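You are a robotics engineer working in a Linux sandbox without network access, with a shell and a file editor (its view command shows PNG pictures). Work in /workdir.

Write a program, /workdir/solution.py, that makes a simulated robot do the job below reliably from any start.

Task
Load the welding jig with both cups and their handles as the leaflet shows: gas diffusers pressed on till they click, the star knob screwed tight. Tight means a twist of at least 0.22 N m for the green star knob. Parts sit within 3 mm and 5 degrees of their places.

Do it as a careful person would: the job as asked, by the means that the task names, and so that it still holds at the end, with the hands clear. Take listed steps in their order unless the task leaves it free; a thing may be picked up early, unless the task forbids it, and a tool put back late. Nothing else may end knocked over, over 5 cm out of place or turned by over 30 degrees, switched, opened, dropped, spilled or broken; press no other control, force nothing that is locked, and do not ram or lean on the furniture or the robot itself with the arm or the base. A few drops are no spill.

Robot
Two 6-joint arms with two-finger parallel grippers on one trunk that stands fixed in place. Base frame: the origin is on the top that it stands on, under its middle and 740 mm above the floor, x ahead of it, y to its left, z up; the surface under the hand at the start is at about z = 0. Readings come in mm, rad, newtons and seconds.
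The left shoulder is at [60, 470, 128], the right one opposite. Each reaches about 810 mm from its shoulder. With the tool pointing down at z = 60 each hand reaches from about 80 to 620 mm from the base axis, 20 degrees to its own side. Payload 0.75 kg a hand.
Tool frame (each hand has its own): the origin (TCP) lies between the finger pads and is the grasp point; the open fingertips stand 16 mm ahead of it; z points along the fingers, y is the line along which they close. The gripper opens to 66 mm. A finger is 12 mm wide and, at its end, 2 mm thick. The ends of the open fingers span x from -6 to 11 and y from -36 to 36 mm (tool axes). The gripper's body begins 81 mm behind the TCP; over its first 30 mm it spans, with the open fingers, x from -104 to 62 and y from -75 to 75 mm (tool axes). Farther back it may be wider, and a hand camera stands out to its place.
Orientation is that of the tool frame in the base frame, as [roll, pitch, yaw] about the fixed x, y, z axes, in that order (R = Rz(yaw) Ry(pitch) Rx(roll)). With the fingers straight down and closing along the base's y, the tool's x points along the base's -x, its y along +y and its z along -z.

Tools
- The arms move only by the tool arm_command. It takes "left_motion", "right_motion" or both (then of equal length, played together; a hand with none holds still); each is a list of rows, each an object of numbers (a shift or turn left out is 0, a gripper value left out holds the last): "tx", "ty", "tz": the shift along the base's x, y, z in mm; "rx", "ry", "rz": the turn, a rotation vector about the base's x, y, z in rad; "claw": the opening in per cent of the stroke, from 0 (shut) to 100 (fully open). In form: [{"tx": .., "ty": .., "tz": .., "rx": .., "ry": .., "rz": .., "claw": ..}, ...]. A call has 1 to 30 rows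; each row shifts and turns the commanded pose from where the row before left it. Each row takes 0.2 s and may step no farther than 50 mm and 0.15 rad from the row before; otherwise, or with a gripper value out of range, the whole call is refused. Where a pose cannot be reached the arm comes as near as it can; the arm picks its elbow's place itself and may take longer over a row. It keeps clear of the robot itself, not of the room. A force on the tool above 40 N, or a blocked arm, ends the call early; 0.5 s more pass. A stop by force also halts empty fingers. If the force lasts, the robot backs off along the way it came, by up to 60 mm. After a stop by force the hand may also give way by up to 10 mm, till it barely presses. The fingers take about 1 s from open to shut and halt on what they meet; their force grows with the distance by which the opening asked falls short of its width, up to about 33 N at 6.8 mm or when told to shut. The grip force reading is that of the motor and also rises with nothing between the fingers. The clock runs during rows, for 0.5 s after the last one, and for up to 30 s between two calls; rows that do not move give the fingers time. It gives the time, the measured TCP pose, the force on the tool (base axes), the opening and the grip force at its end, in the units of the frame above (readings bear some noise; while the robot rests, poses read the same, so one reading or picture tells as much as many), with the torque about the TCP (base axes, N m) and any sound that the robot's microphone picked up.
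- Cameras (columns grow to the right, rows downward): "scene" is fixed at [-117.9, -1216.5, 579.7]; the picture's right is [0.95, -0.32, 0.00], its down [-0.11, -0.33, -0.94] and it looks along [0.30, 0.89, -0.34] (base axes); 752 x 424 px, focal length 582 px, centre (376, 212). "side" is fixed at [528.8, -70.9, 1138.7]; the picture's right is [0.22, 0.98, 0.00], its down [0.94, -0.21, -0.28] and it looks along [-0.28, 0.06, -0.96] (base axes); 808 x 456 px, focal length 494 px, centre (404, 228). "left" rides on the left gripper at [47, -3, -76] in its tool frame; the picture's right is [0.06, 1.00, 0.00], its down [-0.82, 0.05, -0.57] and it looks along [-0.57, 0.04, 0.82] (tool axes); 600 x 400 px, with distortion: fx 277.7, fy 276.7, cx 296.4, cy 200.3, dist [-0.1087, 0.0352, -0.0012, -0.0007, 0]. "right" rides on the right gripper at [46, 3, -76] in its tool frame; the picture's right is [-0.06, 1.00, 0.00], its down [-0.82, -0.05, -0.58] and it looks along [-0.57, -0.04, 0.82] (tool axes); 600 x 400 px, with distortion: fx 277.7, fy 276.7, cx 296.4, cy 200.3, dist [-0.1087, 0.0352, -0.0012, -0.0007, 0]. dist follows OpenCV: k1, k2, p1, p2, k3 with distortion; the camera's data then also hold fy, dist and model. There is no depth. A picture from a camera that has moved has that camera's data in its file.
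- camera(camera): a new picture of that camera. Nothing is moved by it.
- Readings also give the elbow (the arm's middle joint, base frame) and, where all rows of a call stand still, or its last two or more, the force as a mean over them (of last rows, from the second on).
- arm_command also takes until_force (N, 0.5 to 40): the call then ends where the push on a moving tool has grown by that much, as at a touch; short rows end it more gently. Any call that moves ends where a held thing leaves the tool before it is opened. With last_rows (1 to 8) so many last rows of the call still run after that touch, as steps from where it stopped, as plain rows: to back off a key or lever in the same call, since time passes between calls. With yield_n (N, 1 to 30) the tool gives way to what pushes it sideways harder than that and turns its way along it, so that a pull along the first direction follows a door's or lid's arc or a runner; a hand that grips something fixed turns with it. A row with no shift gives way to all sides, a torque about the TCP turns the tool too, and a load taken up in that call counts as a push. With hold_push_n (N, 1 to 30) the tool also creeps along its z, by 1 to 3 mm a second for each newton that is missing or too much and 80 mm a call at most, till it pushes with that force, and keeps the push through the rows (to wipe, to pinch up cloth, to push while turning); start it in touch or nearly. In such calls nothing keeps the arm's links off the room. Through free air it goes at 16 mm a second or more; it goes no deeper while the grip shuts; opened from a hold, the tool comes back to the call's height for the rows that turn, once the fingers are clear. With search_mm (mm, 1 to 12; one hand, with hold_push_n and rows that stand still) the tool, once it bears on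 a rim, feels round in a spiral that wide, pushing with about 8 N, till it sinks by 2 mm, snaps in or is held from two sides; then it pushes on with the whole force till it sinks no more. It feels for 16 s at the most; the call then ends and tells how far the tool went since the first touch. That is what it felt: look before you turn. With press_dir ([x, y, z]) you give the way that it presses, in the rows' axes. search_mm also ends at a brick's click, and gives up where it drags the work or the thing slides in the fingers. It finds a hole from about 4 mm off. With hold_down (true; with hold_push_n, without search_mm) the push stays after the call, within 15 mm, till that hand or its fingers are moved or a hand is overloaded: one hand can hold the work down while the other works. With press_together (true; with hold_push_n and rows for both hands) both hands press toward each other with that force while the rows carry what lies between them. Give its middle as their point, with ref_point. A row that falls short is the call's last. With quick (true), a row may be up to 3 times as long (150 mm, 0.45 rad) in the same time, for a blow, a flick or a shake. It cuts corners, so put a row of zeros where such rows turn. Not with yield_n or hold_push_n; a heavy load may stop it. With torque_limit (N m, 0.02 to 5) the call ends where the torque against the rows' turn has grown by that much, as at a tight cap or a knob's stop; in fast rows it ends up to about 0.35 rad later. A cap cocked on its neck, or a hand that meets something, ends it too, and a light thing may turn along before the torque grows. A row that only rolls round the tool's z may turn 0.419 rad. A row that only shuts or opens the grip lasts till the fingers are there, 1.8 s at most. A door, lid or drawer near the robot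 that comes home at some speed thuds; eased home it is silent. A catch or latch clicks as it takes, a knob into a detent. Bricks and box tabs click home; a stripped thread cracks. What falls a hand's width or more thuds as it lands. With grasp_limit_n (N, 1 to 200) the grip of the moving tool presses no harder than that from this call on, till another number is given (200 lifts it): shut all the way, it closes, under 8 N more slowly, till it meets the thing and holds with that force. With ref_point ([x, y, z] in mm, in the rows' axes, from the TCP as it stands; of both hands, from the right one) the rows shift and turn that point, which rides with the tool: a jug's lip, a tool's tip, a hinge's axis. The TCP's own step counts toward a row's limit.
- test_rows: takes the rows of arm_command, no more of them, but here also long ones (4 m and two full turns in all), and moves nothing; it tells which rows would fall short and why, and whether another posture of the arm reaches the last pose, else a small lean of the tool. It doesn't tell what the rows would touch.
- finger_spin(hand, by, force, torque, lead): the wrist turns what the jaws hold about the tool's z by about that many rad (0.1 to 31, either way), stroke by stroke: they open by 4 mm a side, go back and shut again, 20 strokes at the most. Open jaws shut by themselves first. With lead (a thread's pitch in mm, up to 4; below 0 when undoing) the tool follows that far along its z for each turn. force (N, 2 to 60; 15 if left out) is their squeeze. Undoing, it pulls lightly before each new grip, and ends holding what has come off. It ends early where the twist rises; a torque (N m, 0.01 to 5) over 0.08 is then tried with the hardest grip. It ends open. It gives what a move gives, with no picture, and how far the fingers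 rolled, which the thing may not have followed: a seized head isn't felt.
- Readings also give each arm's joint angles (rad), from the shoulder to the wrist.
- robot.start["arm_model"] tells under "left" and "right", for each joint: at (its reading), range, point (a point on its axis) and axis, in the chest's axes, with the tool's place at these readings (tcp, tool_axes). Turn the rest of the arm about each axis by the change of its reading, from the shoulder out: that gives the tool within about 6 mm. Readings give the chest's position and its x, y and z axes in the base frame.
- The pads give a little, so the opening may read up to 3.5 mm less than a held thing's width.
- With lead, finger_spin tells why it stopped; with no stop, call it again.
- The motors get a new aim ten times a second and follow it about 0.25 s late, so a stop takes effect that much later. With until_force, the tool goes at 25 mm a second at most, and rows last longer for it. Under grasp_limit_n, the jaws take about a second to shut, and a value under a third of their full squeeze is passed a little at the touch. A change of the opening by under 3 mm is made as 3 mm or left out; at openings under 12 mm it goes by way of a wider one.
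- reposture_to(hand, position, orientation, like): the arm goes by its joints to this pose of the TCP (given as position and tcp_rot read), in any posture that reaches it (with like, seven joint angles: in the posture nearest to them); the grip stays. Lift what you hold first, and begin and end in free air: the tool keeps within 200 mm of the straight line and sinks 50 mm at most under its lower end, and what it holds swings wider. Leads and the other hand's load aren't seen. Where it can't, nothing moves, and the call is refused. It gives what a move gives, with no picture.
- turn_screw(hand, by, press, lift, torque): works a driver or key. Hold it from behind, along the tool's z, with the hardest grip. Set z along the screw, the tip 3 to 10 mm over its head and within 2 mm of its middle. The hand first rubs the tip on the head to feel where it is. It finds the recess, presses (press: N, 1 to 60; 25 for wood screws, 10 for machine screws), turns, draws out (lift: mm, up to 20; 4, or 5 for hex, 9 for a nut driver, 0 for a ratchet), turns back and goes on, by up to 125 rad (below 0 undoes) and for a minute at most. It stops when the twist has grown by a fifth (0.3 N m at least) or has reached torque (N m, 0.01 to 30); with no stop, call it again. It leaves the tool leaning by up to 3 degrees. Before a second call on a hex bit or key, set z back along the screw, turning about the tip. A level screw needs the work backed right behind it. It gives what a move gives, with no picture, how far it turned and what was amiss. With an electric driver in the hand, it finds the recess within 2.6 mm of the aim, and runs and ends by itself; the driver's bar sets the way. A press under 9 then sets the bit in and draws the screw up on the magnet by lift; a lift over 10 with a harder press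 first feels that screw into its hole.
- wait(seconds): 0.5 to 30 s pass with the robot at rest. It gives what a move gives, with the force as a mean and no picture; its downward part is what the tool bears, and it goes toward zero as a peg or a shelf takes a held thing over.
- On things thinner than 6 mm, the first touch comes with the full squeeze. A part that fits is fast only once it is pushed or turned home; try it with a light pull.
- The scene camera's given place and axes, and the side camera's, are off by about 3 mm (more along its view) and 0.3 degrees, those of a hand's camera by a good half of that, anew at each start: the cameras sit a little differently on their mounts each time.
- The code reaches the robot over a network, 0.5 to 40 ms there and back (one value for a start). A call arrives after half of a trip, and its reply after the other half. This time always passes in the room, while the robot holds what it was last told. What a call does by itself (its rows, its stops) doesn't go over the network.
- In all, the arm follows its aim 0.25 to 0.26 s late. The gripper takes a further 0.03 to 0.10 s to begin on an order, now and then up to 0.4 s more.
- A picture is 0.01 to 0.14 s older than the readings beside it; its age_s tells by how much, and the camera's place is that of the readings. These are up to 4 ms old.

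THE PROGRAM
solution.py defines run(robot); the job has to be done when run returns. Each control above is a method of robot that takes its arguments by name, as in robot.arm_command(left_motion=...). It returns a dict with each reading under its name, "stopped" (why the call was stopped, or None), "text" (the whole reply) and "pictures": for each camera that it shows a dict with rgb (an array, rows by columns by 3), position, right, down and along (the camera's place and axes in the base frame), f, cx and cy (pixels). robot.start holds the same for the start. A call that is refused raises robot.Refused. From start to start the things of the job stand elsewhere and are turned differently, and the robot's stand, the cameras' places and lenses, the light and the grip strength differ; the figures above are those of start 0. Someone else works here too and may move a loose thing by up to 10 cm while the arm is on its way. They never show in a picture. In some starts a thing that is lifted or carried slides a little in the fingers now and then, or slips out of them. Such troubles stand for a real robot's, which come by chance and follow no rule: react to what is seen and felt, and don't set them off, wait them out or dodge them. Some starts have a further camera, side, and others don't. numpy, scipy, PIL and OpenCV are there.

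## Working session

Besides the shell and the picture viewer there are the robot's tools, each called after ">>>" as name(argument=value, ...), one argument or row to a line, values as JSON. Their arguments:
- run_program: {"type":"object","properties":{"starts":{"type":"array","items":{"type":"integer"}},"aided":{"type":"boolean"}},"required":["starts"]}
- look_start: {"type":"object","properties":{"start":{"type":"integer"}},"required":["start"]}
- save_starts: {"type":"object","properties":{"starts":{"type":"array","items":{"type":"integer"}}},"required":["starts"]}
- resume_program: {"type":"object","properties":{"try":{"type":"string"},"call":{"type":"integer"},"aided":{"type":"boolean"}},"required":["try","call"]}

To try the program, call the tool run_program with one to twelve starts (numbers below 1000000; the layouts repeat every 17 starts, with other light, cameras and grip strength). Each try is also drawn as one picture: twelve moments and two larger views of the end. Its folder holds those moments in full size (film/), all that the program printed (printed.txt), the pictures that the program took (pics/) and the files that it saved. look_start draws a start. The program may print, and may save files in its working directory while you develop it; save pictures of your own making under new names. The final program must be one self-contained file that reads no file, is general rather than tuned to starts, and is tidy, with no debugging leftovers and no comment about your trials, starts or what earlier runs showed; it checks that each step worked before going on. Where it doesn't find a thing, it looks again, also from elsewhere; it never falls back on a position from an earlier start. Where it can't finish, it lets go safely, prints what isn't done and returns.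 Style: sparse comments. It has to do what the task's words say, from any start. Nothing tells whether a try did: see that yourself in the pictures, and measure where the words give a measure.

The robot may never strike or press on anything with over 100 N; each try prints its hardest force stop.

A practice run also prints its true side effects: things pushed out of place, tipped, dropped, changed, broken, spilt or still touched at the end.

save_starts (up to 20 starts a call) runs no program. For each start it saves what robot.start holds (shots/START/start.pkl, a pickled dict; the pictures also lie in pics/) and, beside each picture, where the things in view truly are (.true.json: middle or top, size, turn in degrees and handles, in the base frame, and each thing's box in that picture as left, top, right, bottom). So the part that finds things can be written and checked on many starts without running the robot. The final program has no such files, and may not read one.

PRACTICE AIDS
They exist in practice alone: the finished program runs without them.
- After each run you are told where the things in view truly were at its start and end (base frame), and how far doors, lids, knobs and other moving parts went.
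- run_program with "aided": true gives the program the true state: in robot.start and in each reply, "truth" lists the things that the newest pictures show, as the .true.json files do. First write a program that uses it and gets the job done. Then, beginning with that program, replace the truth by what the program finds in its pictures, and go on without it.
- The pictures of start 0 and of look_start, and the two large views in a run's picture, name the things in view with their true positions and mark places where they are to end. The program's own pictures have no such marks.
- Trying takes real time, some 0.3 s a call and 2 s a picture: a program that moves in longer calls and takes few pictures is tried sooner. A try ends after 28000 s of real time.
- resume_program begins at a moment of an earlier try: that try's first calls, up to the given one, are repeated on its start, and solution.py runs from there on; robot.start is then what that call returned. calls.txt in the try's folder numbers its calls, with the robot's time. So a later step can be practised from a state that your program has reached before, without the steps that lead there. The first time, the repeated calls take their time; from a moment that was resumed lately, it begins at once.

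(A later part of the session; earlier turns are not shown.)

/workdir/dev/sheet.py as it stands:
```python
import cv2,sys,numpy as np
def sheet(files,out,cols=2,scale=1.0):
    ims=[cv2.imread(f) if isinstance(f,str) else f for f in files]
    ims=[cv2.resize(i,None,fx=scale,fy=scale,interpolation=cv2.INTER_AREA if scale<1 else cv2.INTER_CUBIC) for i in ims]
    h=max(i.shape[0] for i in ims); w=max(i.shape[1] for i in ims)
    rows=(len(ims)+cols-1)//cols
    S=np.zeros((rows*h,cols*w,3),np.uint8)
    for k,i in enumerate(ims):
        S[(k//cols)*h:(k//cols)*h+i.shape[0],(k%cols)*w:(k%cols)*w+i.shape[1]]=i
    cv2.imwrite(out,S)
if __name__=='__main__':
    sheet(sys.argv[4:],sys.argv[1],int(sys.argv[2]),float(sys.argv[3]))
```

View /tmp/a.png

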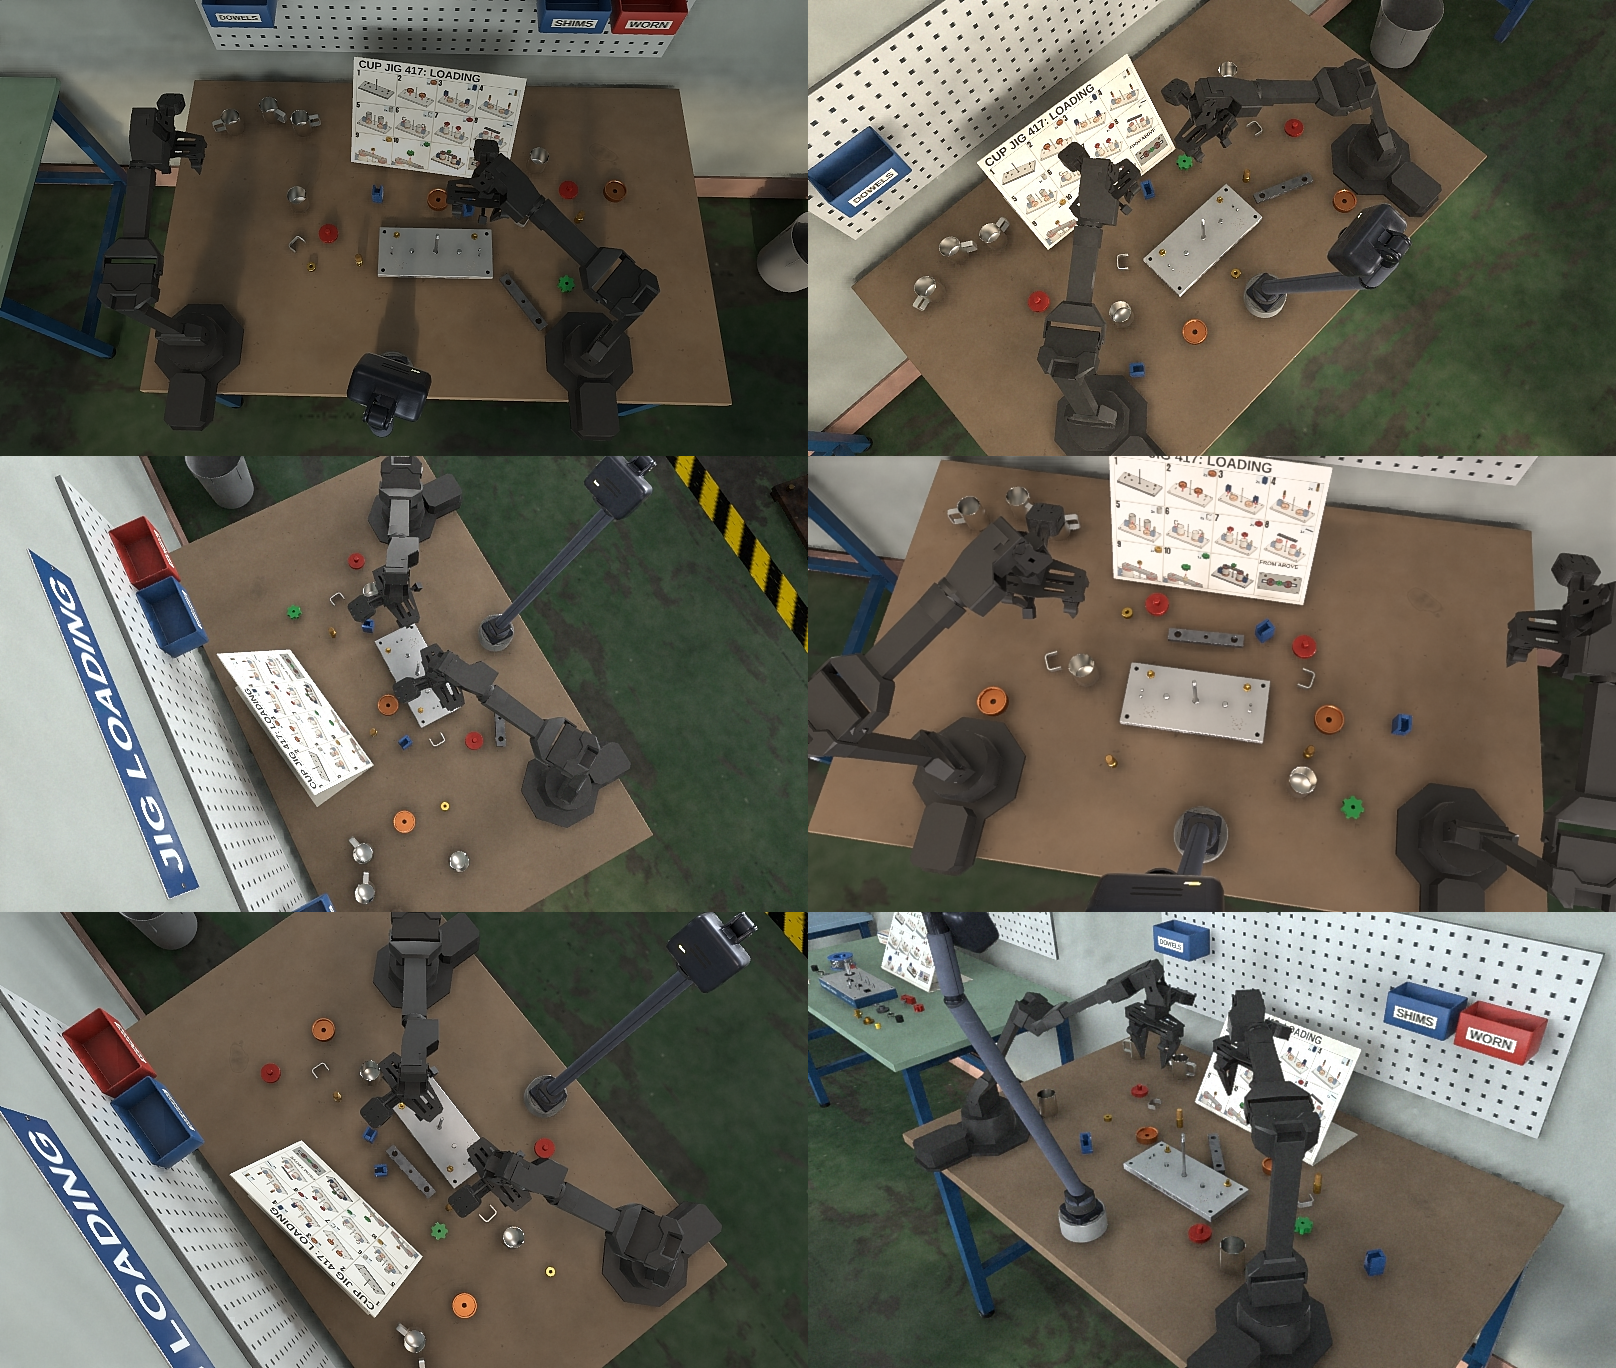

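View /tmp/b.png

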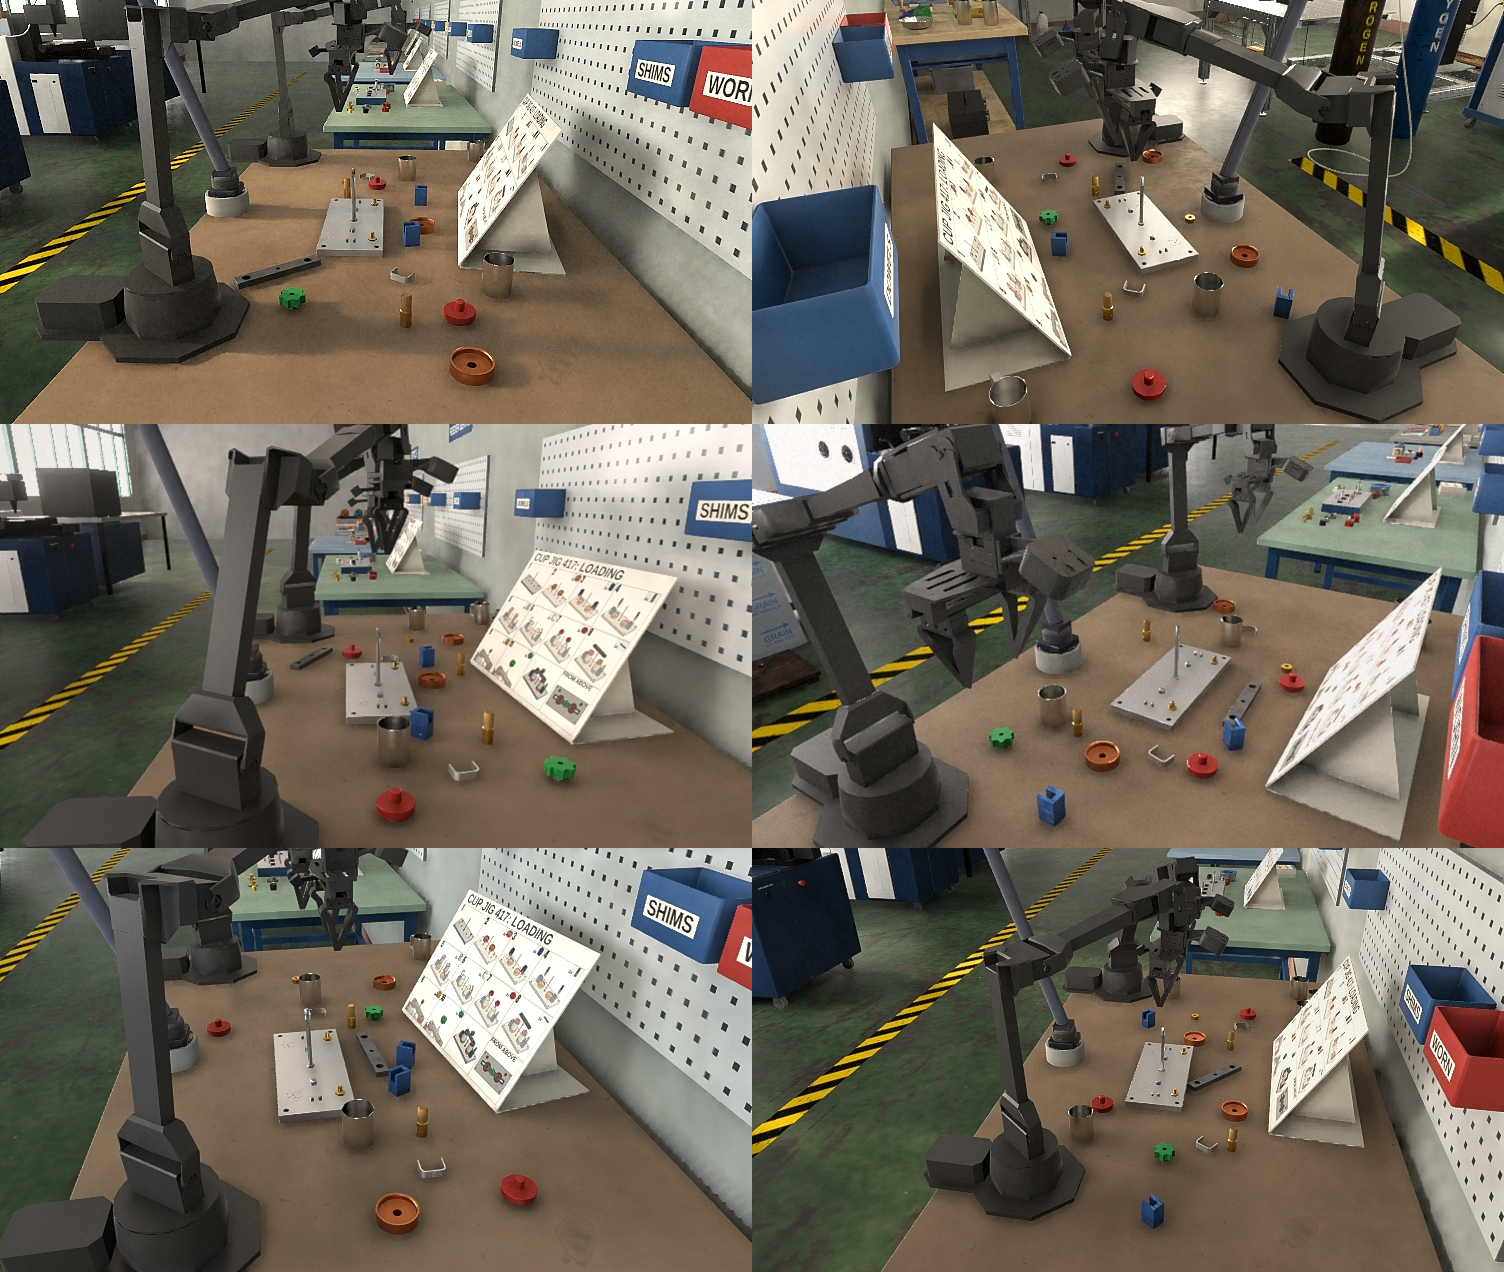

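```bash
cd /workdir; cat > dev/base0.py <<'E'
import numpy as np, cv2, pickle, time
from scipy.spatial.transform import Rotation as Rot
DOWN=np.diag([-1.,1,-1])
def rv(v): return Rot.from_rotvec(v).as_matrix()
def Rz(a): return rv([0,0,a])
def Ry(a): return rv([0,a,0])
def Rx(a): return rv([a,0,0])
class Arm:
    def __init__(s,robot,side):
        s.r=robot; s.side=side; s.last=robot.start
        s.p,s.R=s.pose()
    def pose(s):
        return np.array(s.last[s.side+'_position']),Rot.from_euler('xyz',s.last[s.side+'_tcp_rot']).as_matrix()
    def go(s,p,R=None,claw=None,step=40,still=0,**kw):
        R=s.R if R is None else R
        p=np.array(p,float); d=p-s.p; w=Rot.from_matrix(R@s.R.T).as_rotvec()
        n=int(max(1,np.ceil(np.linalg.norm(d)/step),np.ceil(np.linalg.norm(w)/0.14)))
        rows=[dict(zip(('tx','ty','tz','rx','ry','rz'),map(float,np.r_[d,w]/n))) for _ in range(n)]+[{'tx':0.0} for _ in range(still)]
        if claw is not None: rows[0]['claw']=claw
        for i in range(0,len(rows),30):
            s.last=s.r.arm_command(**{s.side+'_motion':rows[i:i+30]},**kw)
            if s.last['stopped']: print('STOP',s.last['stopped'])
        s.p,s.R=p,R
        q,Q=s.pose()
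        print('cmd',p.round(1),'err',(q-p).round(1),np.degrees(Rot.from_matrix(Q@R.T).as_rotvec()).round(1),'F',s.last[s.side+'_ft_force'],'pics',list(s.last['pictures']),'t',s.last['clock'])
        return s.last
E
cat dev/base0.py > solution.py; cat >> solution.py <<'E'
def run(robot):
    print([m for m in dir(robot)])
    print(robot.start.get('truth'))
    a=Arm(robot,'right'); l=Arm(robot,'left')
    l.go([250,350,300])
    print(l.last['text'])
    R=Ry(-np.radians(28))@DOWN
    c=np.array([623,-69,133.]); n=np.array([-.89,0,.45]); up=np.array([.45,0,.89])
    out=[]
    for v in (75,-15,-100):
        for u in (155,52,-52,-155):
            cam=c+up*v+np.array([-u*0.035,u,0])+n*140
            a.go(cam-R@np.array([46,3,-76]),R)
            r=robot.camera(camera='right')
            out.append(r)
    print(r['text']); print(r.keys())
    pickle.dump(out,open('leaf.pkl','wb'))
E
```

```text
(no output)
```

>>> run_program(
  starts=[0],
  aided=true,
)

```text
start 0: the program ran to its end; ended at 19 s after 25 calls; force stops 1, the hardest at 46 N; side effects: none; picture: runs/002_start0/film.png
truly, at the start (base frame, mm): copper nest middle [162.0, 162.0, 9.0], turned 32.0 degrees; blue handle block middle [462.0, 143.0, 23.0], turned 159.0 degrees; small steel cup middle [285.0, 236.0, 31.0], turned 16.0 degrees; small cup handle middle [392.0, 301.0, 6.0], turned 47.0 degrees; red pressure disc middle [478.0, 313.0, 16.0], turned -73.0 degrees; copper nest middle [361.0, -269.0, 9.0], turned 174.0 degrees; blue handle block middle [357.0, -357.0, 23.0], turned -50.0 degrees; small steel cup middle [288.0, -368.0, 31.0], turned 104.0 degrees; small cup handle middle [462.0, -286.0, 6.0], turned -111.0 degrees; red pressure disc middle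 [497.0, -354.0, 16.0], turned 99.0 degrees; grey clamp bar middle [447.0, 11.0, 6.0], turned -135.0 degrees; brass collar middle [265.0, 147.0, 6.0], turned -109.0 degrees; gas diffuser middle [215.0, 385.0, 27.0], turned -49.0 degrees; gas diffuser middle [169.0, -290.0, 27.0], turned -10.0 degrees; green star knob middle [439.0, -176.0, 12.0], turned 177.0 degrees; leaflet middle [653.0, -69.0, 133.0], turned -88.0 degrees
truly, at the end (base frame, mm): copper nest middle [162.0, 162.0, 9.0], turned 32.0 degrees; blue handle block middle [462.0, 143.0, 23.0], turned 159.0 degrees; small steel cup middle [285.0, 236.0, 31.0], turned 16.0 degrees; small cup handle middle [392.0, 301.0, 6.0], turned 47.0 degrees; red pressure disc middle [478.0, 313.0, 16.0], turned -73.0 degrees; copper nest middle [361.0, -269.0, 9.0], turned 174.0 degrees; blue handle block middle [357.0, -357.0, 23.0], turned -50.0 degrees; small steel cup middle [314.0, -441.0, 31.0], turned 103.0 degrees; small cup handle middle [462.0, -286.0, 6.0], turned -111.0 degrees; red pressure disc middle [497.0, -354.0, 16.0], turned 99.0 degrees; grey clamp bar middle [447.0, 11.0, 6.0], turned -135.0 degrees; brass collar middle [265.0, 147.0, 6.0], turned -109.0 degrees; gas diffuser middle [215.0, 385.0, 27.0], turned -49.0 degrees; gas diffuser middle [169.0, -290.0, 27.0], turned -10.0 degrees; green star knob middle [439.0, -176.0, 12.0], turned 177.0 degrees
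: 177.0, 'tilt': 0, 'foot_top_z': [0.0, 24.0]}, {'name': 'leaflet', 'centre': [653.0, -69.0, 133.0], 'size': [420.0, 193.0, 265.0], 'yaw': -88.0, 'tilt': 0, 'foot_top_z': [0.0, 265.0]}]
cmd [250. 350. 300.] err [ 2.  -1.4  4.4] [-0.6 -0.2  0.1] F [3.1, -1.9, 2.7] pics [] t 1.8
clock: 1.8
left_position: [252.0, 348.6, 304.4]
left_tcp_rot: [3.14, -0.003, 3.138]
left_ft_force: [3.1, -1.9, 2.7]
left_torque: [-0.07, -0.18, 0.03]
left_finger_gap: 66.0
left_gripper_force: 0.1
left_joint angles: [0.564, -0.4, 0.0, 1.714, 0.002, 1.833, 0.56]
left_elbow: [7.9, 502.9, 428.1]
right_position: [264.9, -114.2, 290.3]
right_tcp_rot: [-3.129, -0.007, -3.136]
right_ft_force: [-0.9, -1.5, -1.2]
right_torque: [0.04, -0.06, -0.04]
right_finger_gap: 66.0
right_gripper_force: 0.0
right_joint angles: [1.047, 0.225, 0.0, 1.065, 0.0, 1.866, 1.042]
right_elbow: [123.1, -362.2, 407.0]
left joints allow a turn about the tool's z of: [3.491, -2.443]
chest position: [-0.1, -0.0, 128.2]
chest axes: [[1.0, 0.0, 0.0], [0.0, 1.0, 0.0], [0.0, 0.0, 1.0]]
cmd [603.   83.  217.2] err [-233.1 -135.3   49.7] [-0.3 19.6  0.3] F [-2.2, -3.5, -1.2] pics [] t 3.5
cmd [606.6 -20.  217.2] err [-230.3 -134.6   42.8] [-0.9 20.  -0.1] F [6.9, 8.3, 4.1] pics [] t 4.7
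cmd [ 610.3 -124.   217.2] err [-230.  -134.5   46. ] [-0.6 20.1  0. ] F [5.3, 5.0, 3.7] pics [] t 5.9
cmd [ 613.9 -227.   217.2] err [-230.8 -135.    49.1] [-0.2 20.2  0.1] F [6.2, 3.0, 3.7] pics [] t 7.0
cmd [562.5  83.  137.1] err [-235.  -140.7   47.8] [-0.5 19.6  0.6] F [-4.3, -8.0, -3.5] pics [] t 9.3
cmd [566.1 -20.  137.1] err [-231.3 -135.4   43.8] [-1.  19.9  0. ] F [4.6, 5.6, 2.8] pics [] t 10.5
cmd [ 569.8 -124.   137.1] err [-232.1 -136.6   48.7] [-0.6 19.9  0.1] F [5.3, 3.9, 1.8] pics [] t 11.6
cmd [ 573.4 -227.   137.1] err [-232.4 -138.2   50.4] [-0.3 20.   0.3] F [4.8, 2.2, 1.7] pics [] t 12.7
STOP stopped in row 9 (right hand): the force on the tool passed its limit at 46 N (the readings are from after the stop); the commanded pose is now the measured one
cmd [524.3  83.   61.5] err [-229.9 -174.1   59. ] [-3.2 20.3 -0.3] F [-1.8, -4.1, 7.6] pics [] t 15.3
cmd [527.9 -20.   61.5] err [-228.9 -170.4   58.4] [-2.3 20.4 -0.4] F [4.6, 5.1, 0.3] pics [] t 16.4
cmd [ 531.5 -124.    61.5] err [-229.2 -169.5   59.6] [-2.1 20.4 -0.3] F [4.0, 3.2, 0.6] pics [] t 17.6
cmd [ 535.1 -227.    61.5] err [-229.5 -169.2   62.3] [-1.6 20.4 -0.1] F [4.5, 1.5, 2.3] pics [] t 18.7
taken
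dict_keys(['stopped', 'text', 'taken', 'truth', 'pictures'])
```

```bash
cd /workdir; ls runs runs/002_start0 runs/002_start0/pics | head -60; head -c 1500 runs/002_start0/calls.txt; head -c 1200 runs/002_start0/printed.txt
```

```text
runs:
002_start0

runs/002_start0:
calls.txt
film
film.png
leaf.pkl
pics
printed.txt
solution.py

runs/002_start0/pics:
000_left.json
000_left.png
000_right.json
000_right.png
000_scene.json
000_scene.png
000_side.json
000_side.png
003_right.json
003_right.png
005_right.json
005_right.png
008_right.json
008_right.png
010_right.json
010_right.png
012_right.json
012_right.png
014_right.json
014_right.png
017_right.json
017_right.png
019_right.json
019_right.png
021_right.json
021_right.png
023_right.json
023_right.png
026_right.json
026_right.png
028_right.json
028_right.png
1 1.8 s arm_command
2 3.5 s arm_command
3 3.5 s camera
4 4.7 s arm_command
5 4.7 s camera
6 5.9 s arm_command
7 5.9 s camera
8 7.0 s arm_command
9 7.0 s camera
10 9.3 s arm_command
11 9.3 s camera
12 10.5 s arm_command
13 10.5 s camera
14 11.6 s arm_command
15 11.6 s camera
16 12.7 s arm_command
17 12.8 s camera
18 15.3 s arm_command
19 15.3 s camera
20 16.4 s arm_command
21 16.5 s camera
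22 17.6 s arm_command
23 17.6 s camera
24 18.7 s arm_command
25 18.7 s camera
['Refused', '__class__', '__delattr__', '__dict__', '__dir__', '__doc__', '__eq__', '__firstlineno__', '__format__', '__ge__', '__getattr__', '__getattribute__', '__getstate__', '__gt__', '__hash__', '__init__', '__init_subclass__', '__le__', '__lt__', '__module__', '__ne__', '__new__', '__reduce__', '__reduce_ex__', '__repr__', '__setattr__', '__sizeof__', '__static_attributes__', '__str__', '__subclasshook__', '__weakref__', '_answer', '_n', 'start']
[{'name': 'copper nest', 'centre': [162.0, 162.0, 9.0], 'size': [58.0, 58.0, 18.0], 'yaw': 32.0, 'tilt': 0, 'foot_top_z': [0.0, 18.0]}, {'name': 'blue handle block', 'centre': [462.0, 143.0, 23.0], 'size': [30.0, 26.0, 45.0], 'yaw': 159.0, 'tilt': 0, 'foot_top_z': [0.0, 45.0]}, {'name': 'small steel cup', 'centre': [285.0, 236.0, 31.0], 'size': [50.0, 50.0, 62.0], 'yaw': 16.0, 'tilt': 0, 'foot_top_z': [0.0, 62.0]}, {'name': 'small cup handle', 'centre': [392.0, 301.0, 6.0], 'size': [27.0, 12.0, 38.0], 'yaw': 47.0, 'tilt': 90, 'foot_top_z': [0.0, 12.0]}, {'name': 'red pressure disc', 'centre': [478.0, 313.0, 16.0], 'size': [50.0, 50.0, 32.0], 'yaw': -73.0, 'tilt': 0, 'foot_top_z': [0.0, 32.0]}, {'name': 'copper nest', 'centre': [361.0
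```

View /workdir/runs/002_start0/film.png

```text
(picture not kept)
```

```bash
cd /workdir; python3 - <<'E'
s=open('dev/base0.py').read()
s=s.replace("""            if s.last['stopped']: print('STOP',s.last['stopped'])
""","""            if s.last['stopped']: print('STOP',s.last['stopped'])
            ex=extra(s.last)
            if ex: print('  TEXT',ex)
""")
s=s.replace("class Arm:","""def extra(r):
    return [l for l in r['text'].split('\\n') if not l.startswith(('clock','left_','right_','chest','left joints allow','right joints allow'))]
class Arm:""")
open('dev/base0.py','w').write(s)
E
cat dev/base0.py > solution.py; cat >> solution.py <<'E'
def run(robot):
    a=Arm(robot,'right'); l=Arm(robot,'left')
    print(robot.test_rows(right_motion=[dict(tx=338.,ty=197.,tz=-73.,ry=-0.49)])['text'])
    l.go([250,350,300])
    R=Ry(-np.radians(28))@DOWN
    c=np.array([623,-69,133.]); n=np.array([-.89,0,.45]); up=np.array([.45,0,.89])
    out=[]
    a.go([400,-250,280],R)
    for u in (-155,-52,52,155):
        for v in (75,-15,-100)[::1 if u in(-155,52) else -1]:
            cam=c+up*v+np.array([-u*0.035,u,0])+n*140
            if u==155 and a is not l:
                a.go([450,-50,250]); a.go([300,-350,280]); a=l
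                a.go([450,150,250],R)
            a.go(cam-R@np.array([46,3,-76]),R,step=25)
            if np.linalg.norm(a.pose()[0]-a.p)>30: return
            r=robot.camera(camera=a.side)
            out.append(r)
E
```

```text
(no output)
```

>>> run_program(
  starts=[0],
)

```text
start 0: the program ran to its end; ended at 12 s after 14 calls; force stops 0; side effects: none; picture: runs/003_start0/film.png
truly, at the start (base frame, mm): copper nest middle [162.0, 162.0, 9.0], turned 32.0 degrees; blue handle block middle [462.0, 143.0, 23.0], turned 159.0 degrees; small steel cup middle [285.0, 236.0, 31.0], turned 16.0 degrees; small cup handle middle [392.0, 301.0, 6.0], turned 47.0 degrees; red pressure disc middle [478.0, 313.0, 16.0], turned -73.0 degrees; copper nest middle [361.0, -269.0, 9.0], turned 174.0 degrees; blue handle block middle [357.0, -357.0, 23.0], turned -50.0 degrees; small steel cup middle [288.0, -368.0, 31.0], turned 104.0 degrees; small cup handle middle [462.0, -286.0, 6.0], turned -111.0 degrees; red pressure disc middle [497.0, -354.0, 16.0], turned 99.0 degrees; grey clamp bar middle [447.0, 11.0, 6.0], turned -135.0 degrees; brass collar middle [265.0, 147.0, 6.0], turned -109.0 degrees; gas diffuser middle [215.0, 385.0, 27.0], turned -49.0 degrees; gas diffuser middle [169.0, -290.0, 27.0], turned -10.0 degrees; green star knob middle [439.0, -176.0, 12.0], turned 177.0 degrees; leaflet middle [653.0, -69.0, 133.0], turned -88.0 degrees
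truly, at the end (base frame, mm): copper nest middle [162.0, 162.0, 9.0], turned 32.0 degrees; blue handle block middle [462.0, 143.0, 23.0], turned 159.0 degrees; small steel cup middle [285.0, 236.0, 31.0], turned 16.0 degrees; small cup handle middle [392.0, 301.0, 6.0], turned 47.0 degrees; red pressure disc middle [478.0, 313.0, 16.0], turned -73.0 degrees; copper nest middle [361.0, -269.0, 9.0], turned 174.0 degrees; blue handle block middle [357.0, -357.0, 23.0], turned -50.0 degrees; small steel cup middle [288.0, -368.0, 31.0], turned 104.0 degrees; small cup handle middle [462.0, -286.0, 6.0], turned -111.0 degrees; red pressure disc middle [497.0, -354.0, 16.0], turned 99.0 degrees; grey clamp bar middle [447.0, 11.0, 6.0], turned -135.0 degrees; brass collar middle [265.0, 147.0, 6.0], turned -109.0 degrees; gas diffuser middle [215.0, 385.0, 27.0], turned -49.0 degrees; gas diffuser middle [169.0, -290.0, 27.0], turned -10.0 degrees; green star knob middle [439.0, -176.0, 12.0], turned 177.0 degrees; leaflet middle [653.0, -69.0, 133.0], turned -88.0 degrees
right hand would fall short: row 1 (row 1: the arm is stretched; short by 276.0 mm and 0.349 rad; no clear posture reaches the last pose from here)
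cmd [250. 350. 300.] err [ 1.9 -1.3  4.6] [-0.6 -0.2  0.1] F [3.1, -1.9, 2.7] pics [] t 1.8
cmd [ 400. -250.  280.] err [ 0.3  1.8 -2.7] [0.1 0.9 0.4] F [5.1, 4.3, 2.9] pics [] t 3.3
cmd [ 613.9 -227.   217.2] err [-3.3 -0.9 -4.7] [0.3 0.6 0.6] F [-10.1, -4.3, -4.8] pics [] t 5.6
cmd [ 573.4 -227.   137.1] err [  0.   -0.7 -14.9] [-0.2  1.6  0.6] F [9.9, 5.7, 0.1] pics [] t 7.0
cmd [ 535.1 -227.    61.5] err [ -2.5  -3.2 -11.6] [-0.2  1.4  0.4] F [7.1, 4.6, -2.9] pics [] t 8.3
cmd [ 531.5 -124.    61.5] err [-4.5 -2.8 -3.3] [0.1 0.5 0.5] F [-6.2, -5.8, 0.1] pics [] t 9.8
cmd [ 569.8 -124.   137.1] err [-3.4 -0.7 -5.1] [0.  0.3 0.4] F [-8.3, -7.2, -3.0] pics [] t 11.2
  TEXT ['right hand out of reach, approached as far as the arm can: row 3 (row 3: the arm is stretched; short by 13.0 mm and 0.0 rad)']
cmd [ 610.3 -124.   217.2] err [-17.2  -0.7 -33.3] [0.1 0.1 0.4] F [-7.6, -5.4, -1.7] pics [] t 12.3
```

```bash
cd /workdir; cat dev/base0.py > solution.py; cat >> solution.py <<'E'
def run(robot):
    a=Arm(robot,'right'); l=Arm(robot,'left')
    l.go([250,350,300])
    Z=Rz(np.radians(-3))
    R=Z@Ry(-np.radians(28))@DOWN
    c=np.array([519,83,133.]); n=Z@np.array([-.89,0,.45]); up=Z@np.array([.45,0,.89])
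    a.go([350,-200,280],R)
    for u in (-155,-52,52,155):
        for v in (60,-20,-100)[::1 if u in(-155,52) else -1]:
            cam=c+up*v+Z@np.array([0,u,0])+n*135
            if u==-52 and a is not l:
                a.go([380,-100,250]); a.go([300,-350,280]); a=l
                a.go([380,150,250],R)
            a.go(cam-R@np.array([46,3,-76])+[0,0,8],R,step=25)
            if np.linalg.norm(a.pose()[0]-a.p)>40: return
            r=robot.camera(camera=a.side)
E
```

```text
(no output)
```

>>> run_program(
  starts=[2],
)

```text
start 2: the program ran to its end; ended at 28 s after 29 calls; force stops 0; side effects: none; picture: runs/004_start2/film.png
truly, at the start (base frame, mm): copper nest middle [57.0, 179.0, 9.0], turned 48.0 degrees; blue handle block middle [84.0, 336.0, 23.0], turned 50.0 degrees; small steel cup middle [204.0, 275.0, 31.0], turned -83.0 degrees; small cup handle middle [306.0, 184.0, 6.0], turned 52.0 degrees; red pressure disc middle [373.0, 395.0, 16.0], turned -9.0 degrees; copper nest middle [29.0, -327.0, 9.0], turned 87.0 degrees; blue handle block middle [401.0, 12.0, 23.0], turned -25.0 degrees; small steel cup middle [493.0, -369.0, 31.0], turned -87.0 degrees; small cup handle middle [337.0, -317.0, 6.0], turned -99.0 degrees; red pressure disc middle [264.0, -391.0, 16.0], turned -27.0 degrees; grey clamp bar middle [165.0, -244.0, 6.0], turned -112.0 degrees; brass collar middle [90.0, 7.0, 6.0], turned -107.0 degrees; gas diffuser middle [376.0, 230.0, 27.0], turned 136.0 degrees; gas diffuser middle [250.0, -194.0, 27.0], turned -76.0 degrees; green star knob middle [393.0, -110.0, 12.0], turned 101.0 degrees; leaflet middle [549.0, 81.0, 133.0], turned -93.0 degrees
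truly, at the end (base frame, mm): copper nest middle [57.0, 179.0, 9.0], turned 48.0 degrees; blue handle block middle [84.0, 336.0, 23.0], turned 50.0 degrees; small steel cup middle [204.0, 275.0, 31.0], turned -83.0 degrees; small cup handle middle [306.0, 184.0, 6.0], turned 52.0 degrees; red pressure disc middle [373.0, 395.0, 16.0], turned -9.0 degrees; copper nest middle [29.0, -327.0, 9.0], turned 87.0 degrees; blue handle block middle [401.0, 12.0, 23.0], turned -25.0 degrees; small steel cup middle [493.0, -369.0, 31.0], turned -87.0 degrees; small cup handle middle [337.0, -317.0, 6.0], turned -99.0 degrees; red pressure disc middle [264.0, -391.0, 16.0], turned -27.0 degrees; grey clamp bar middle [165.0, -244.0, 6.0], turned -112.0 degrees; brass collar middle [90.0, 7.0, 6.0], turned -107.0 degrees; gas diffuser middle [376.0, 230.0, 27.0], turned 136.0 degrees; gas diffuser middle [250.0, -194.0, 27.0], turned -76.0 degrees; green star knob middle [393.0, -110.0, 12.0], turned 101.0 degrees; leaflet middle [549.0, 81.0, 133.0], turned -93.0 degrees
cmd [250. 350. 300.] err [ 3.1 -2.6  3. ] [-0.5 -0.3  0. ] F [3.1, -2.0, 2.2] pics [] t 1.8
cmd [ 350. -200.  280.] err [ 0.8  2.4 -0.9] [-0.2  0.6  0.6] F [3.5, 4.9, 1.5] pics [] t 3.1
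cmd [493.9 -73.9 209.6] err [-2.9 -2.6 -1.8] [-0.   0.1  0.8] F [-7.0, -8.9, -3.9] pics [] t 5.5
cmd [457.9 -72.  138.4] err [ -0.4  -2.2 -12.9] [-0.9  0.9  0.6] F [7.1, 8.8, 0.2] pics [] t 6.9
cmd [422.  -70.1  67.2] err [-2.  -2.4 -6.9] [-0.6  0.5  0.5] F [5.0, 5.9, -1.1] pics [] t 8.2
cmd [ 380. -100.  250.] err [  1.5   0.4 -10.8] [-0.9  0.4  0.5] F [0.4, 0.8, -2.4] pics [] t 9.8
cmd [ 300. -350.  280.] err [-1.4  2.2  6.8] [ 0.6 -0.3  0.6] F [1.8, 2.2, 2.4] pics [] t 11.8
cmd [380. 150. 250.] err [-3.6  4.6 -3. ] [ 0.3  0.6 -0.4] F [-3.2, 4.6, -3.4] pics [] t 13.7
cmd [427.4  32.7  67.2] err [-5.   7.9 -3.9] [ 0.6  0.4 -0.3] F [-4.3, 6.8, 0.1] pics [] t 16.1
cmd [463.3  30.8 138.4] err [-2.4  1.9 -2.7] [ 0.3 -0.  -0.6] F [-5.7, 8.8, -1.6] pics [] t 17.5
  TEXT ['left hand out of reach, approached as far as the arm can: row 4 (row 4: the arm is stretched; short by 10.0 mm and 0.0 rad)']
cmd [499.3  29.  209.6] err [-5.8 -0.5 -8.9] [-0.1 -0.2 -0.6] F [-2.4, 3.9, -1.0] pics [] t 19.0
cmd [504.7 132.8 209.6] err [ -6.1   0.9 -23.6] [ 1.1  1.2 -0.3] F [4.9, -6.5, -0.2] pics [] t 20.6
cmd [468.8 134.7 138.4] err [ -5.9   2.8 -18. ] [ 0.7  1.  -0.3] F [6.1, -5.7, 0.5] pics [] t 22.0
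cmd [432.8 136.6  67.2] err [-5.9  4.6 -8.3] [ 0.1  0.2 -0.3] F [3.2, -2.9, 1.0] pics [] t 23.4
cmd [438.2 239.4  67.2] err [ -6.2   2.1 -12.5] [ 0.4  0.6 -0.3] F [5.3, -3.8, -2.6] pics [] t 24.9
cmd [474.2 237.6 138.4] err [ -8.9   3.6 -20.4] [ 0.7  1.3 -0.5] F [0.7, 0.0, -4.2] pics [] t 26.3
cmd [510.1 235.7 209.6] err [ -9.5   2.  -10.3] [-0.1  0.2 -0.6] F [-5.3, 3.7, -1.7] pics [] t 27.7
```

```bash
cd /workdir; python3 - <<'E'
import sys,glob,cv2
sys.path.insert(0,'dev')
from sheet import sheet
fs=sorted(f for f in glob.glob('runs/004_start2/pics/*.png') if '000_' not in f)
print(fs)
ims=[cv2.imread(f)[::-1,::-1][:, 90:510] for f in fs]
order=[11,6,5,0, 10,7,4,1, 9,8,3,2]
sheet([ims[i] for i in order],'/tmp/a.png',4,1.0)
E
```

```text
['runs/004_start2/pics/005_right.png', 'runs/004_start2/pics/007_right.png', 'runs/004_start2/pics/009_right.png', 'runs/004_start2/pics/015_left.png', 'runs/004_start2/pics/018_left.png', 'runs/004_start2/pics/020_left.png', 'runs/004_start2/pics/022_left.png', 'runs/004_start2/pics/024_left.png', 'runs/004_start2/pics/027_left.png', 'runs/004_start2/pics/029_left.png', 'runs/004_start2/pics/031_left.png', 'runs/004_start2/pics/033_left.png']
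```

View /tmp/a.png

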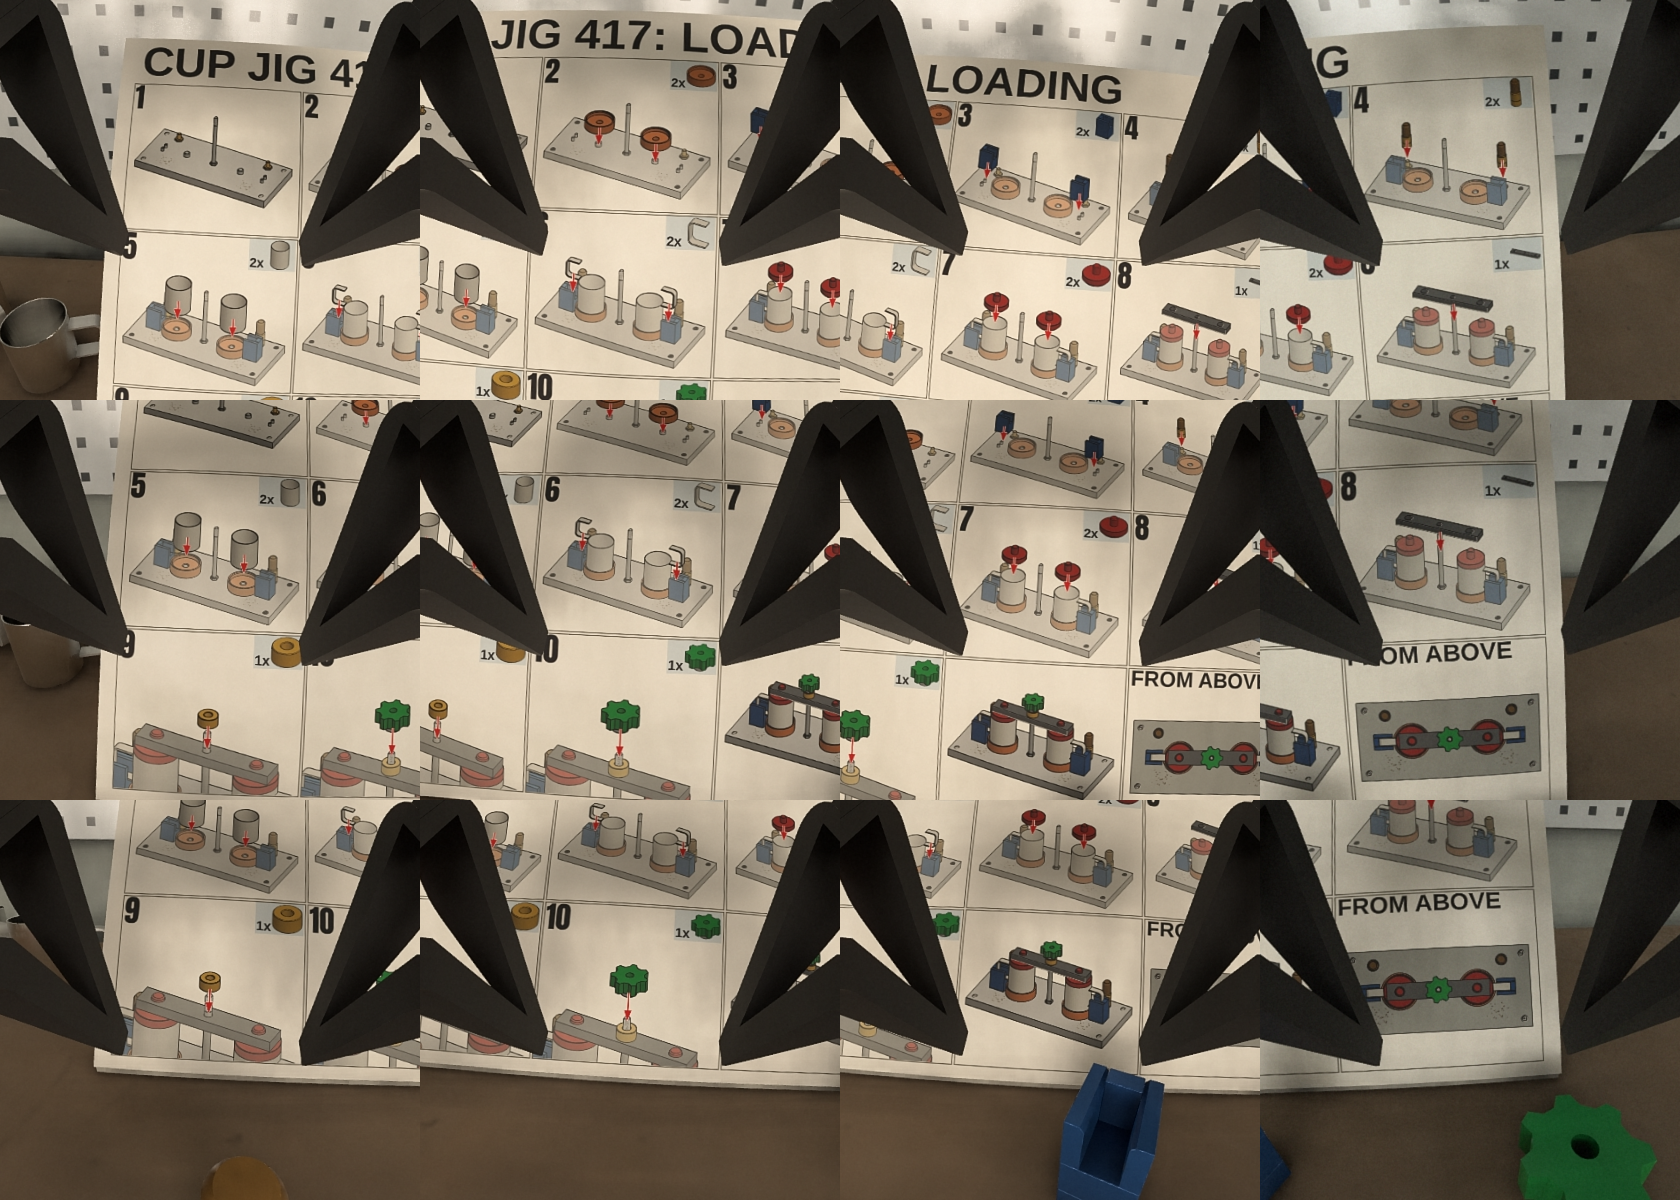

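```bash
cd /workdir; cat > dev/kin.py <<'E'
import numpy as np, cv2, pickle, time
from scipy.spatial.transform import Rotation as Rot
DOWN=np.diag([-1.,1,-1])
def rv(v): return cv2.Rodrigues(np.asarray(v,float))[0]
def Rz(a): return rv([0,0,a])
def Ry(a): return rv([0,a,0])
def Rx(a): return rv([a,0,0])
def logR(R): return Rot.from_matrix(R).as_rotvec()
UP=np.array([59.55,0,300.]); FORE=300.; HAND=199.7
def shoulder(side): return np.array([59.9,470. if side=='left' else -470.,128.2])
def fk(side,q):
    R=Rz(q[0])@Ry(q[1]); p=shoulder(side)+R@UP
    R=R@Ry(q[2]); p=p+R[:,2]*FORE
    R=R@Rz(q[3])@Ry(q[4])@Rz(q[5])
    return p+R[:,2]*HAND,R
def ik(side,p,R):
    w=np.asarray(p)-R[:,2]*HAND-shoulder(side)
    q0=np.arctan2(w[1],w[0]); r=np.hypot(w[0],w[1]); d=np.linalg.norm(w); L=np.linalg.norm(UP)
    c=(d*d-L*L-FORE**2)/(2*L*FORE)
    if abs(c)>1: return None
    e=np.arccos(c); a=np.arctan2(r,w[2])-np.arctan2(FORE*np.sin(e),L+FORE*np.cos(e)); o=np.arctan2(UP[0],UP[2])
    q1=a-o; q2=e+o
    M=(Rz(q0)@Ry(q1+q2)).T@R
    return np.array([q0,q1,q2,np.arctan2(M[1,2],M[0,2]),np.arccos(np.clip(M[2,2],-1,1)),np.arctan2(M[2,1],-M[2,0])])
def pose(r,side): return np.array(r[side+'_position']),Rot.from_euler('xyz',r[side+'_tcp_rot']).as_matrix()
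E
python3 - <<'E'
import sys; sys.path.insert(0,'dev')
from kin import *
np.set_printoptions(precision=3,suppress=True,linewidth=200)
for s in range(17):
    d=pickle.load(open(f'shots/{s}/start.pkl','rb'))
    if s<3:
      for side in ('left','right'):
        p,R=pose(d,side); c=d['pictures'][side]
        print(s,side,ik(side,p,R),d[side+'_joint angles'],R.T@(c['position']-p),R.T@c['along'],R.T@c['right'])
    print(s,d['left_position'],d['right_position'],d['chest position'],[(k,c['f'],c['cx'],c['cy'],c['rgb'].shape[:2]) for k,c in d['pictures'].items() if k in('left','scene')],d['pictures']['scene']['position'],d['pictures']['left']['dist'][:2])
E
```

```text
0 left [-1.044  0.232  0.969  0.     1.956 -1.039] [1.045, 0.232, 0.0, 0.969, 0.0, 1.957, 1.04] [ 47.419  -3.586 -77.521] [-0.574  0.035  0.818] [0.062 0.998 0.001]
0 right [ 1.048  0.225  1.066 -0.     1.864  1.042] [1.047, 0.225, 0.0, 1.065, 0.0, 1.866, 1.042] [ 46.915   2.304 -75.908] [-0.574 -0.036  0.818] [-0.059  0.998  0.002]
0 [262.7, 121.1, 315.5] [265.0, -114.3, 290.3] [-0.1, -0.0, 128.2] [('scene', 582.5, 376.0, 212.0, (424, 752)), ('left', 277.7, 296.4, 200.3, (400, 600))] [ -117.9 -1216.5   579.7] [-0.109  0.035]
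1 left [ 0.003 -0.051  1.434  0.001  1.771  0.002] [-0.002, -0.049, 0.0, 1.429, 0.0, 1.773, -0.003] [ 46.635  -3.335 -77.548] [-0.573  0.034  0.819] [0.06  0.998 0.001]
1 right [ 0.873  0.107  1.229 -0.003  1.82   0.869] [0.873, 0.106, 0.0, 1.229, -0.002, 1.822, 0.867] [ 46.796   2.335 -75.867] [-0.573 -0.034  0.819] [-0.058  0.998  0.001]
1 [396.5, 471.0, 287.2] [304.5, -179.1, 290.0] [-0.2, -0.0, 128.1] [('scene', 498.4, 376.0, 212.0, (424, 752)), ('left', 277.7, 296.4, 200.3, (400, 600))] [  377.4 -1115.4   438.5] [-0.109  0.035]
2 left [-0.883  0.195  1.11   0.001  1.852 -0.881] [0.883, 0.195, 0.0, 1.108, 0.0, 1.854, 0.88] [ 45.694  -2.196 -77.526] [-0.574  0.034  0.818] [0.06  0.998 0.   ]
2 right [ 1.06   0.365  0.857 -0.001  1.934  1.053] [1.059, 0.365, 0.0, 0.857, 0.0, 1.936, 1.054] [ 45.705   3.365 -76.035] [-0.574 -0.033  0.818] [-0.059  0.998 -0.001]
2 [315.8, 158.7, 290.1] [275.8, -84.7, 289.9] [-0.1, 0.0, 128.1] [('scene', 484.8, 376.0, 212.0, (424, 752)), ('left', 277.7, 296.4, 200.3, (400, 600))] [586.6 825.8 607.3] [-0.109  0.035]
3 [266.5, 110.5, 290.2] [270.5, -100.7, 310.1] [-0.1, -0.0, 128.0] [('scene', 498.8, 376.0, 212.0, (424, 752)), ('left', 277.7, 296.4, 200.3, (400, 600))] [ 200.4 -942.6  383.1] [-0.109  0.035]
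4 [302.4, 289.1, 291.0] [300.8, -469.8, 325.4] [0.1, 0.1, 127.9] [('scene', 533.4, 376.0, 212.0, (424, 752)), ('left', 277.7, 296.4, 200.3, (400, 600))] [ 653.2 -797.9  588.6] [-0.109  0.035]
5 [277.3, 79.1, 289.5] [311.5, -166.0, 290.0] [0.1, 0.2, 127.9] [('scene', 561.2, 376.0, 212.0, (424, 752)), ('left', 277.7, 296.4, 200.3, (400, 600))] [  217.3 -1004.4   567.8] [-0.109  0.035]
6 [282.4, 57.9, 289.5] [284.9, -209.5, 290.6] [-0.1, -0.1, 127.8] [('scene', 582.5, 376.0, 212.0, (424, 752)), ('left', 277.7, 296.4, 200.3, (400, 600))] [  412.9 -1270.9   748.1] [-0.109  0.035]
7 [270.0, 101.8, 290.2] [396.8, -470.6, 284.6] [0.1, 0.1, 127.9] [('scene', 559.0, 376.0, 212.0, (424, 752)), ('left', 277.7, 296.4, 200.3, (400, 600))] [  135.4 -1024.8   417.2] [-0.109  0.035]
8 [293.3, 197.0, 290.7] [300.6, -470.1, 325.1] [-0.1, -0.0, 127.9] [('scene', 540.1, 376.0, 212.0, (424, 752)), ('left', 277.7, 296.4, 200.3, (400, 600))] [-394.6 -631.1  598. ] [-0.109  0.035]
9 [265.4, 113.4, 290.7] [266.1, -111.6, 290.2] [0.0, 0.0, 127.9] [('scene', 582.5, 376.0, 212.0, (424, 752)), ('left', 277.7, 296.4, 200.3, (400, 600))] [ 71.4 875.9 481.6] [-0.109  0.035]
10 [281.1, 64.5, 289.7] [293.8, -195.6, 290.6] [-0.1, 0.1, 128.1] [('scene', 582.5, 376.0, 212.0, (424, 752)), ('left', 277.7, 296.4, 200.3, (400, 600))] [ -689.  -1431.3   875.4] [-0.109  0.035]
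11 [318.7, 152.0, 290.5] [267.2, -109.7, 290.4] [0.1, -0.1, 128.0] [('scene', 524.4, 376.0, 212.0, (424, 752)), ('left', 277.7, 296.4, 200.3, (400, 600))] [ -71.3 -971.2  495.7] [-0.109  0.035]
12 [270.5, 100.9, 316.1] [300.5, -470.5, 324.9] [0.1, -0.2, 128.3] [('scene', 536.2, 376.0, 212.0, (424, 752)), ('left', 277.7, 296.4, 200.3, (400, 600))] [  18.1 -942.1  519. ] [-0.109  0.035]
13 [283.1, 55.3, 289.5] [273.6, -224.0, 335.0] [0.0, -0.3, 127.8] [('scene', 582.5, 376.0, 212.0, (424, 752)), ('left', 277.7, 296.4, 200.3, (400, 600))] [ -376.4 -1189.2   714.1] [-0.109  0.035]
14 [272.5, 318.0, 360.1] [300.8, -469.8, 324.8] [-0.3, -0.1, 128.1] [('scene', 472.9, 376.0, 212.0, (424, 752)), ('left', 277.7, 296.4, 200.3, (400, 600))] [315.9 946.3 403. ] [-0.109  0.035]
15 [292.9, 198.2, 315.0] [285.5, -47.3, 289.5] [0.1, 0.1, 128.1] [('scene', 582.5, 376.0, 212.0, (424, 752)), ('left', 277.7, 296.4, 200.3, (400, 600))] [ 585.5 1103.6  393.2] [-0.109  0.035]
16 [301.5, 184.6, 290.9] [282.8, -59.0, 289.4] [-0.1, 0.1, 128.0] [('scene', 582.5, 376.0, 212.0, (424, 752)), ('left', 277.7, 296.4, 200.3, (400, 600))] [ -361.3 -1466.4   879.4] [-0.109  0.035]
```

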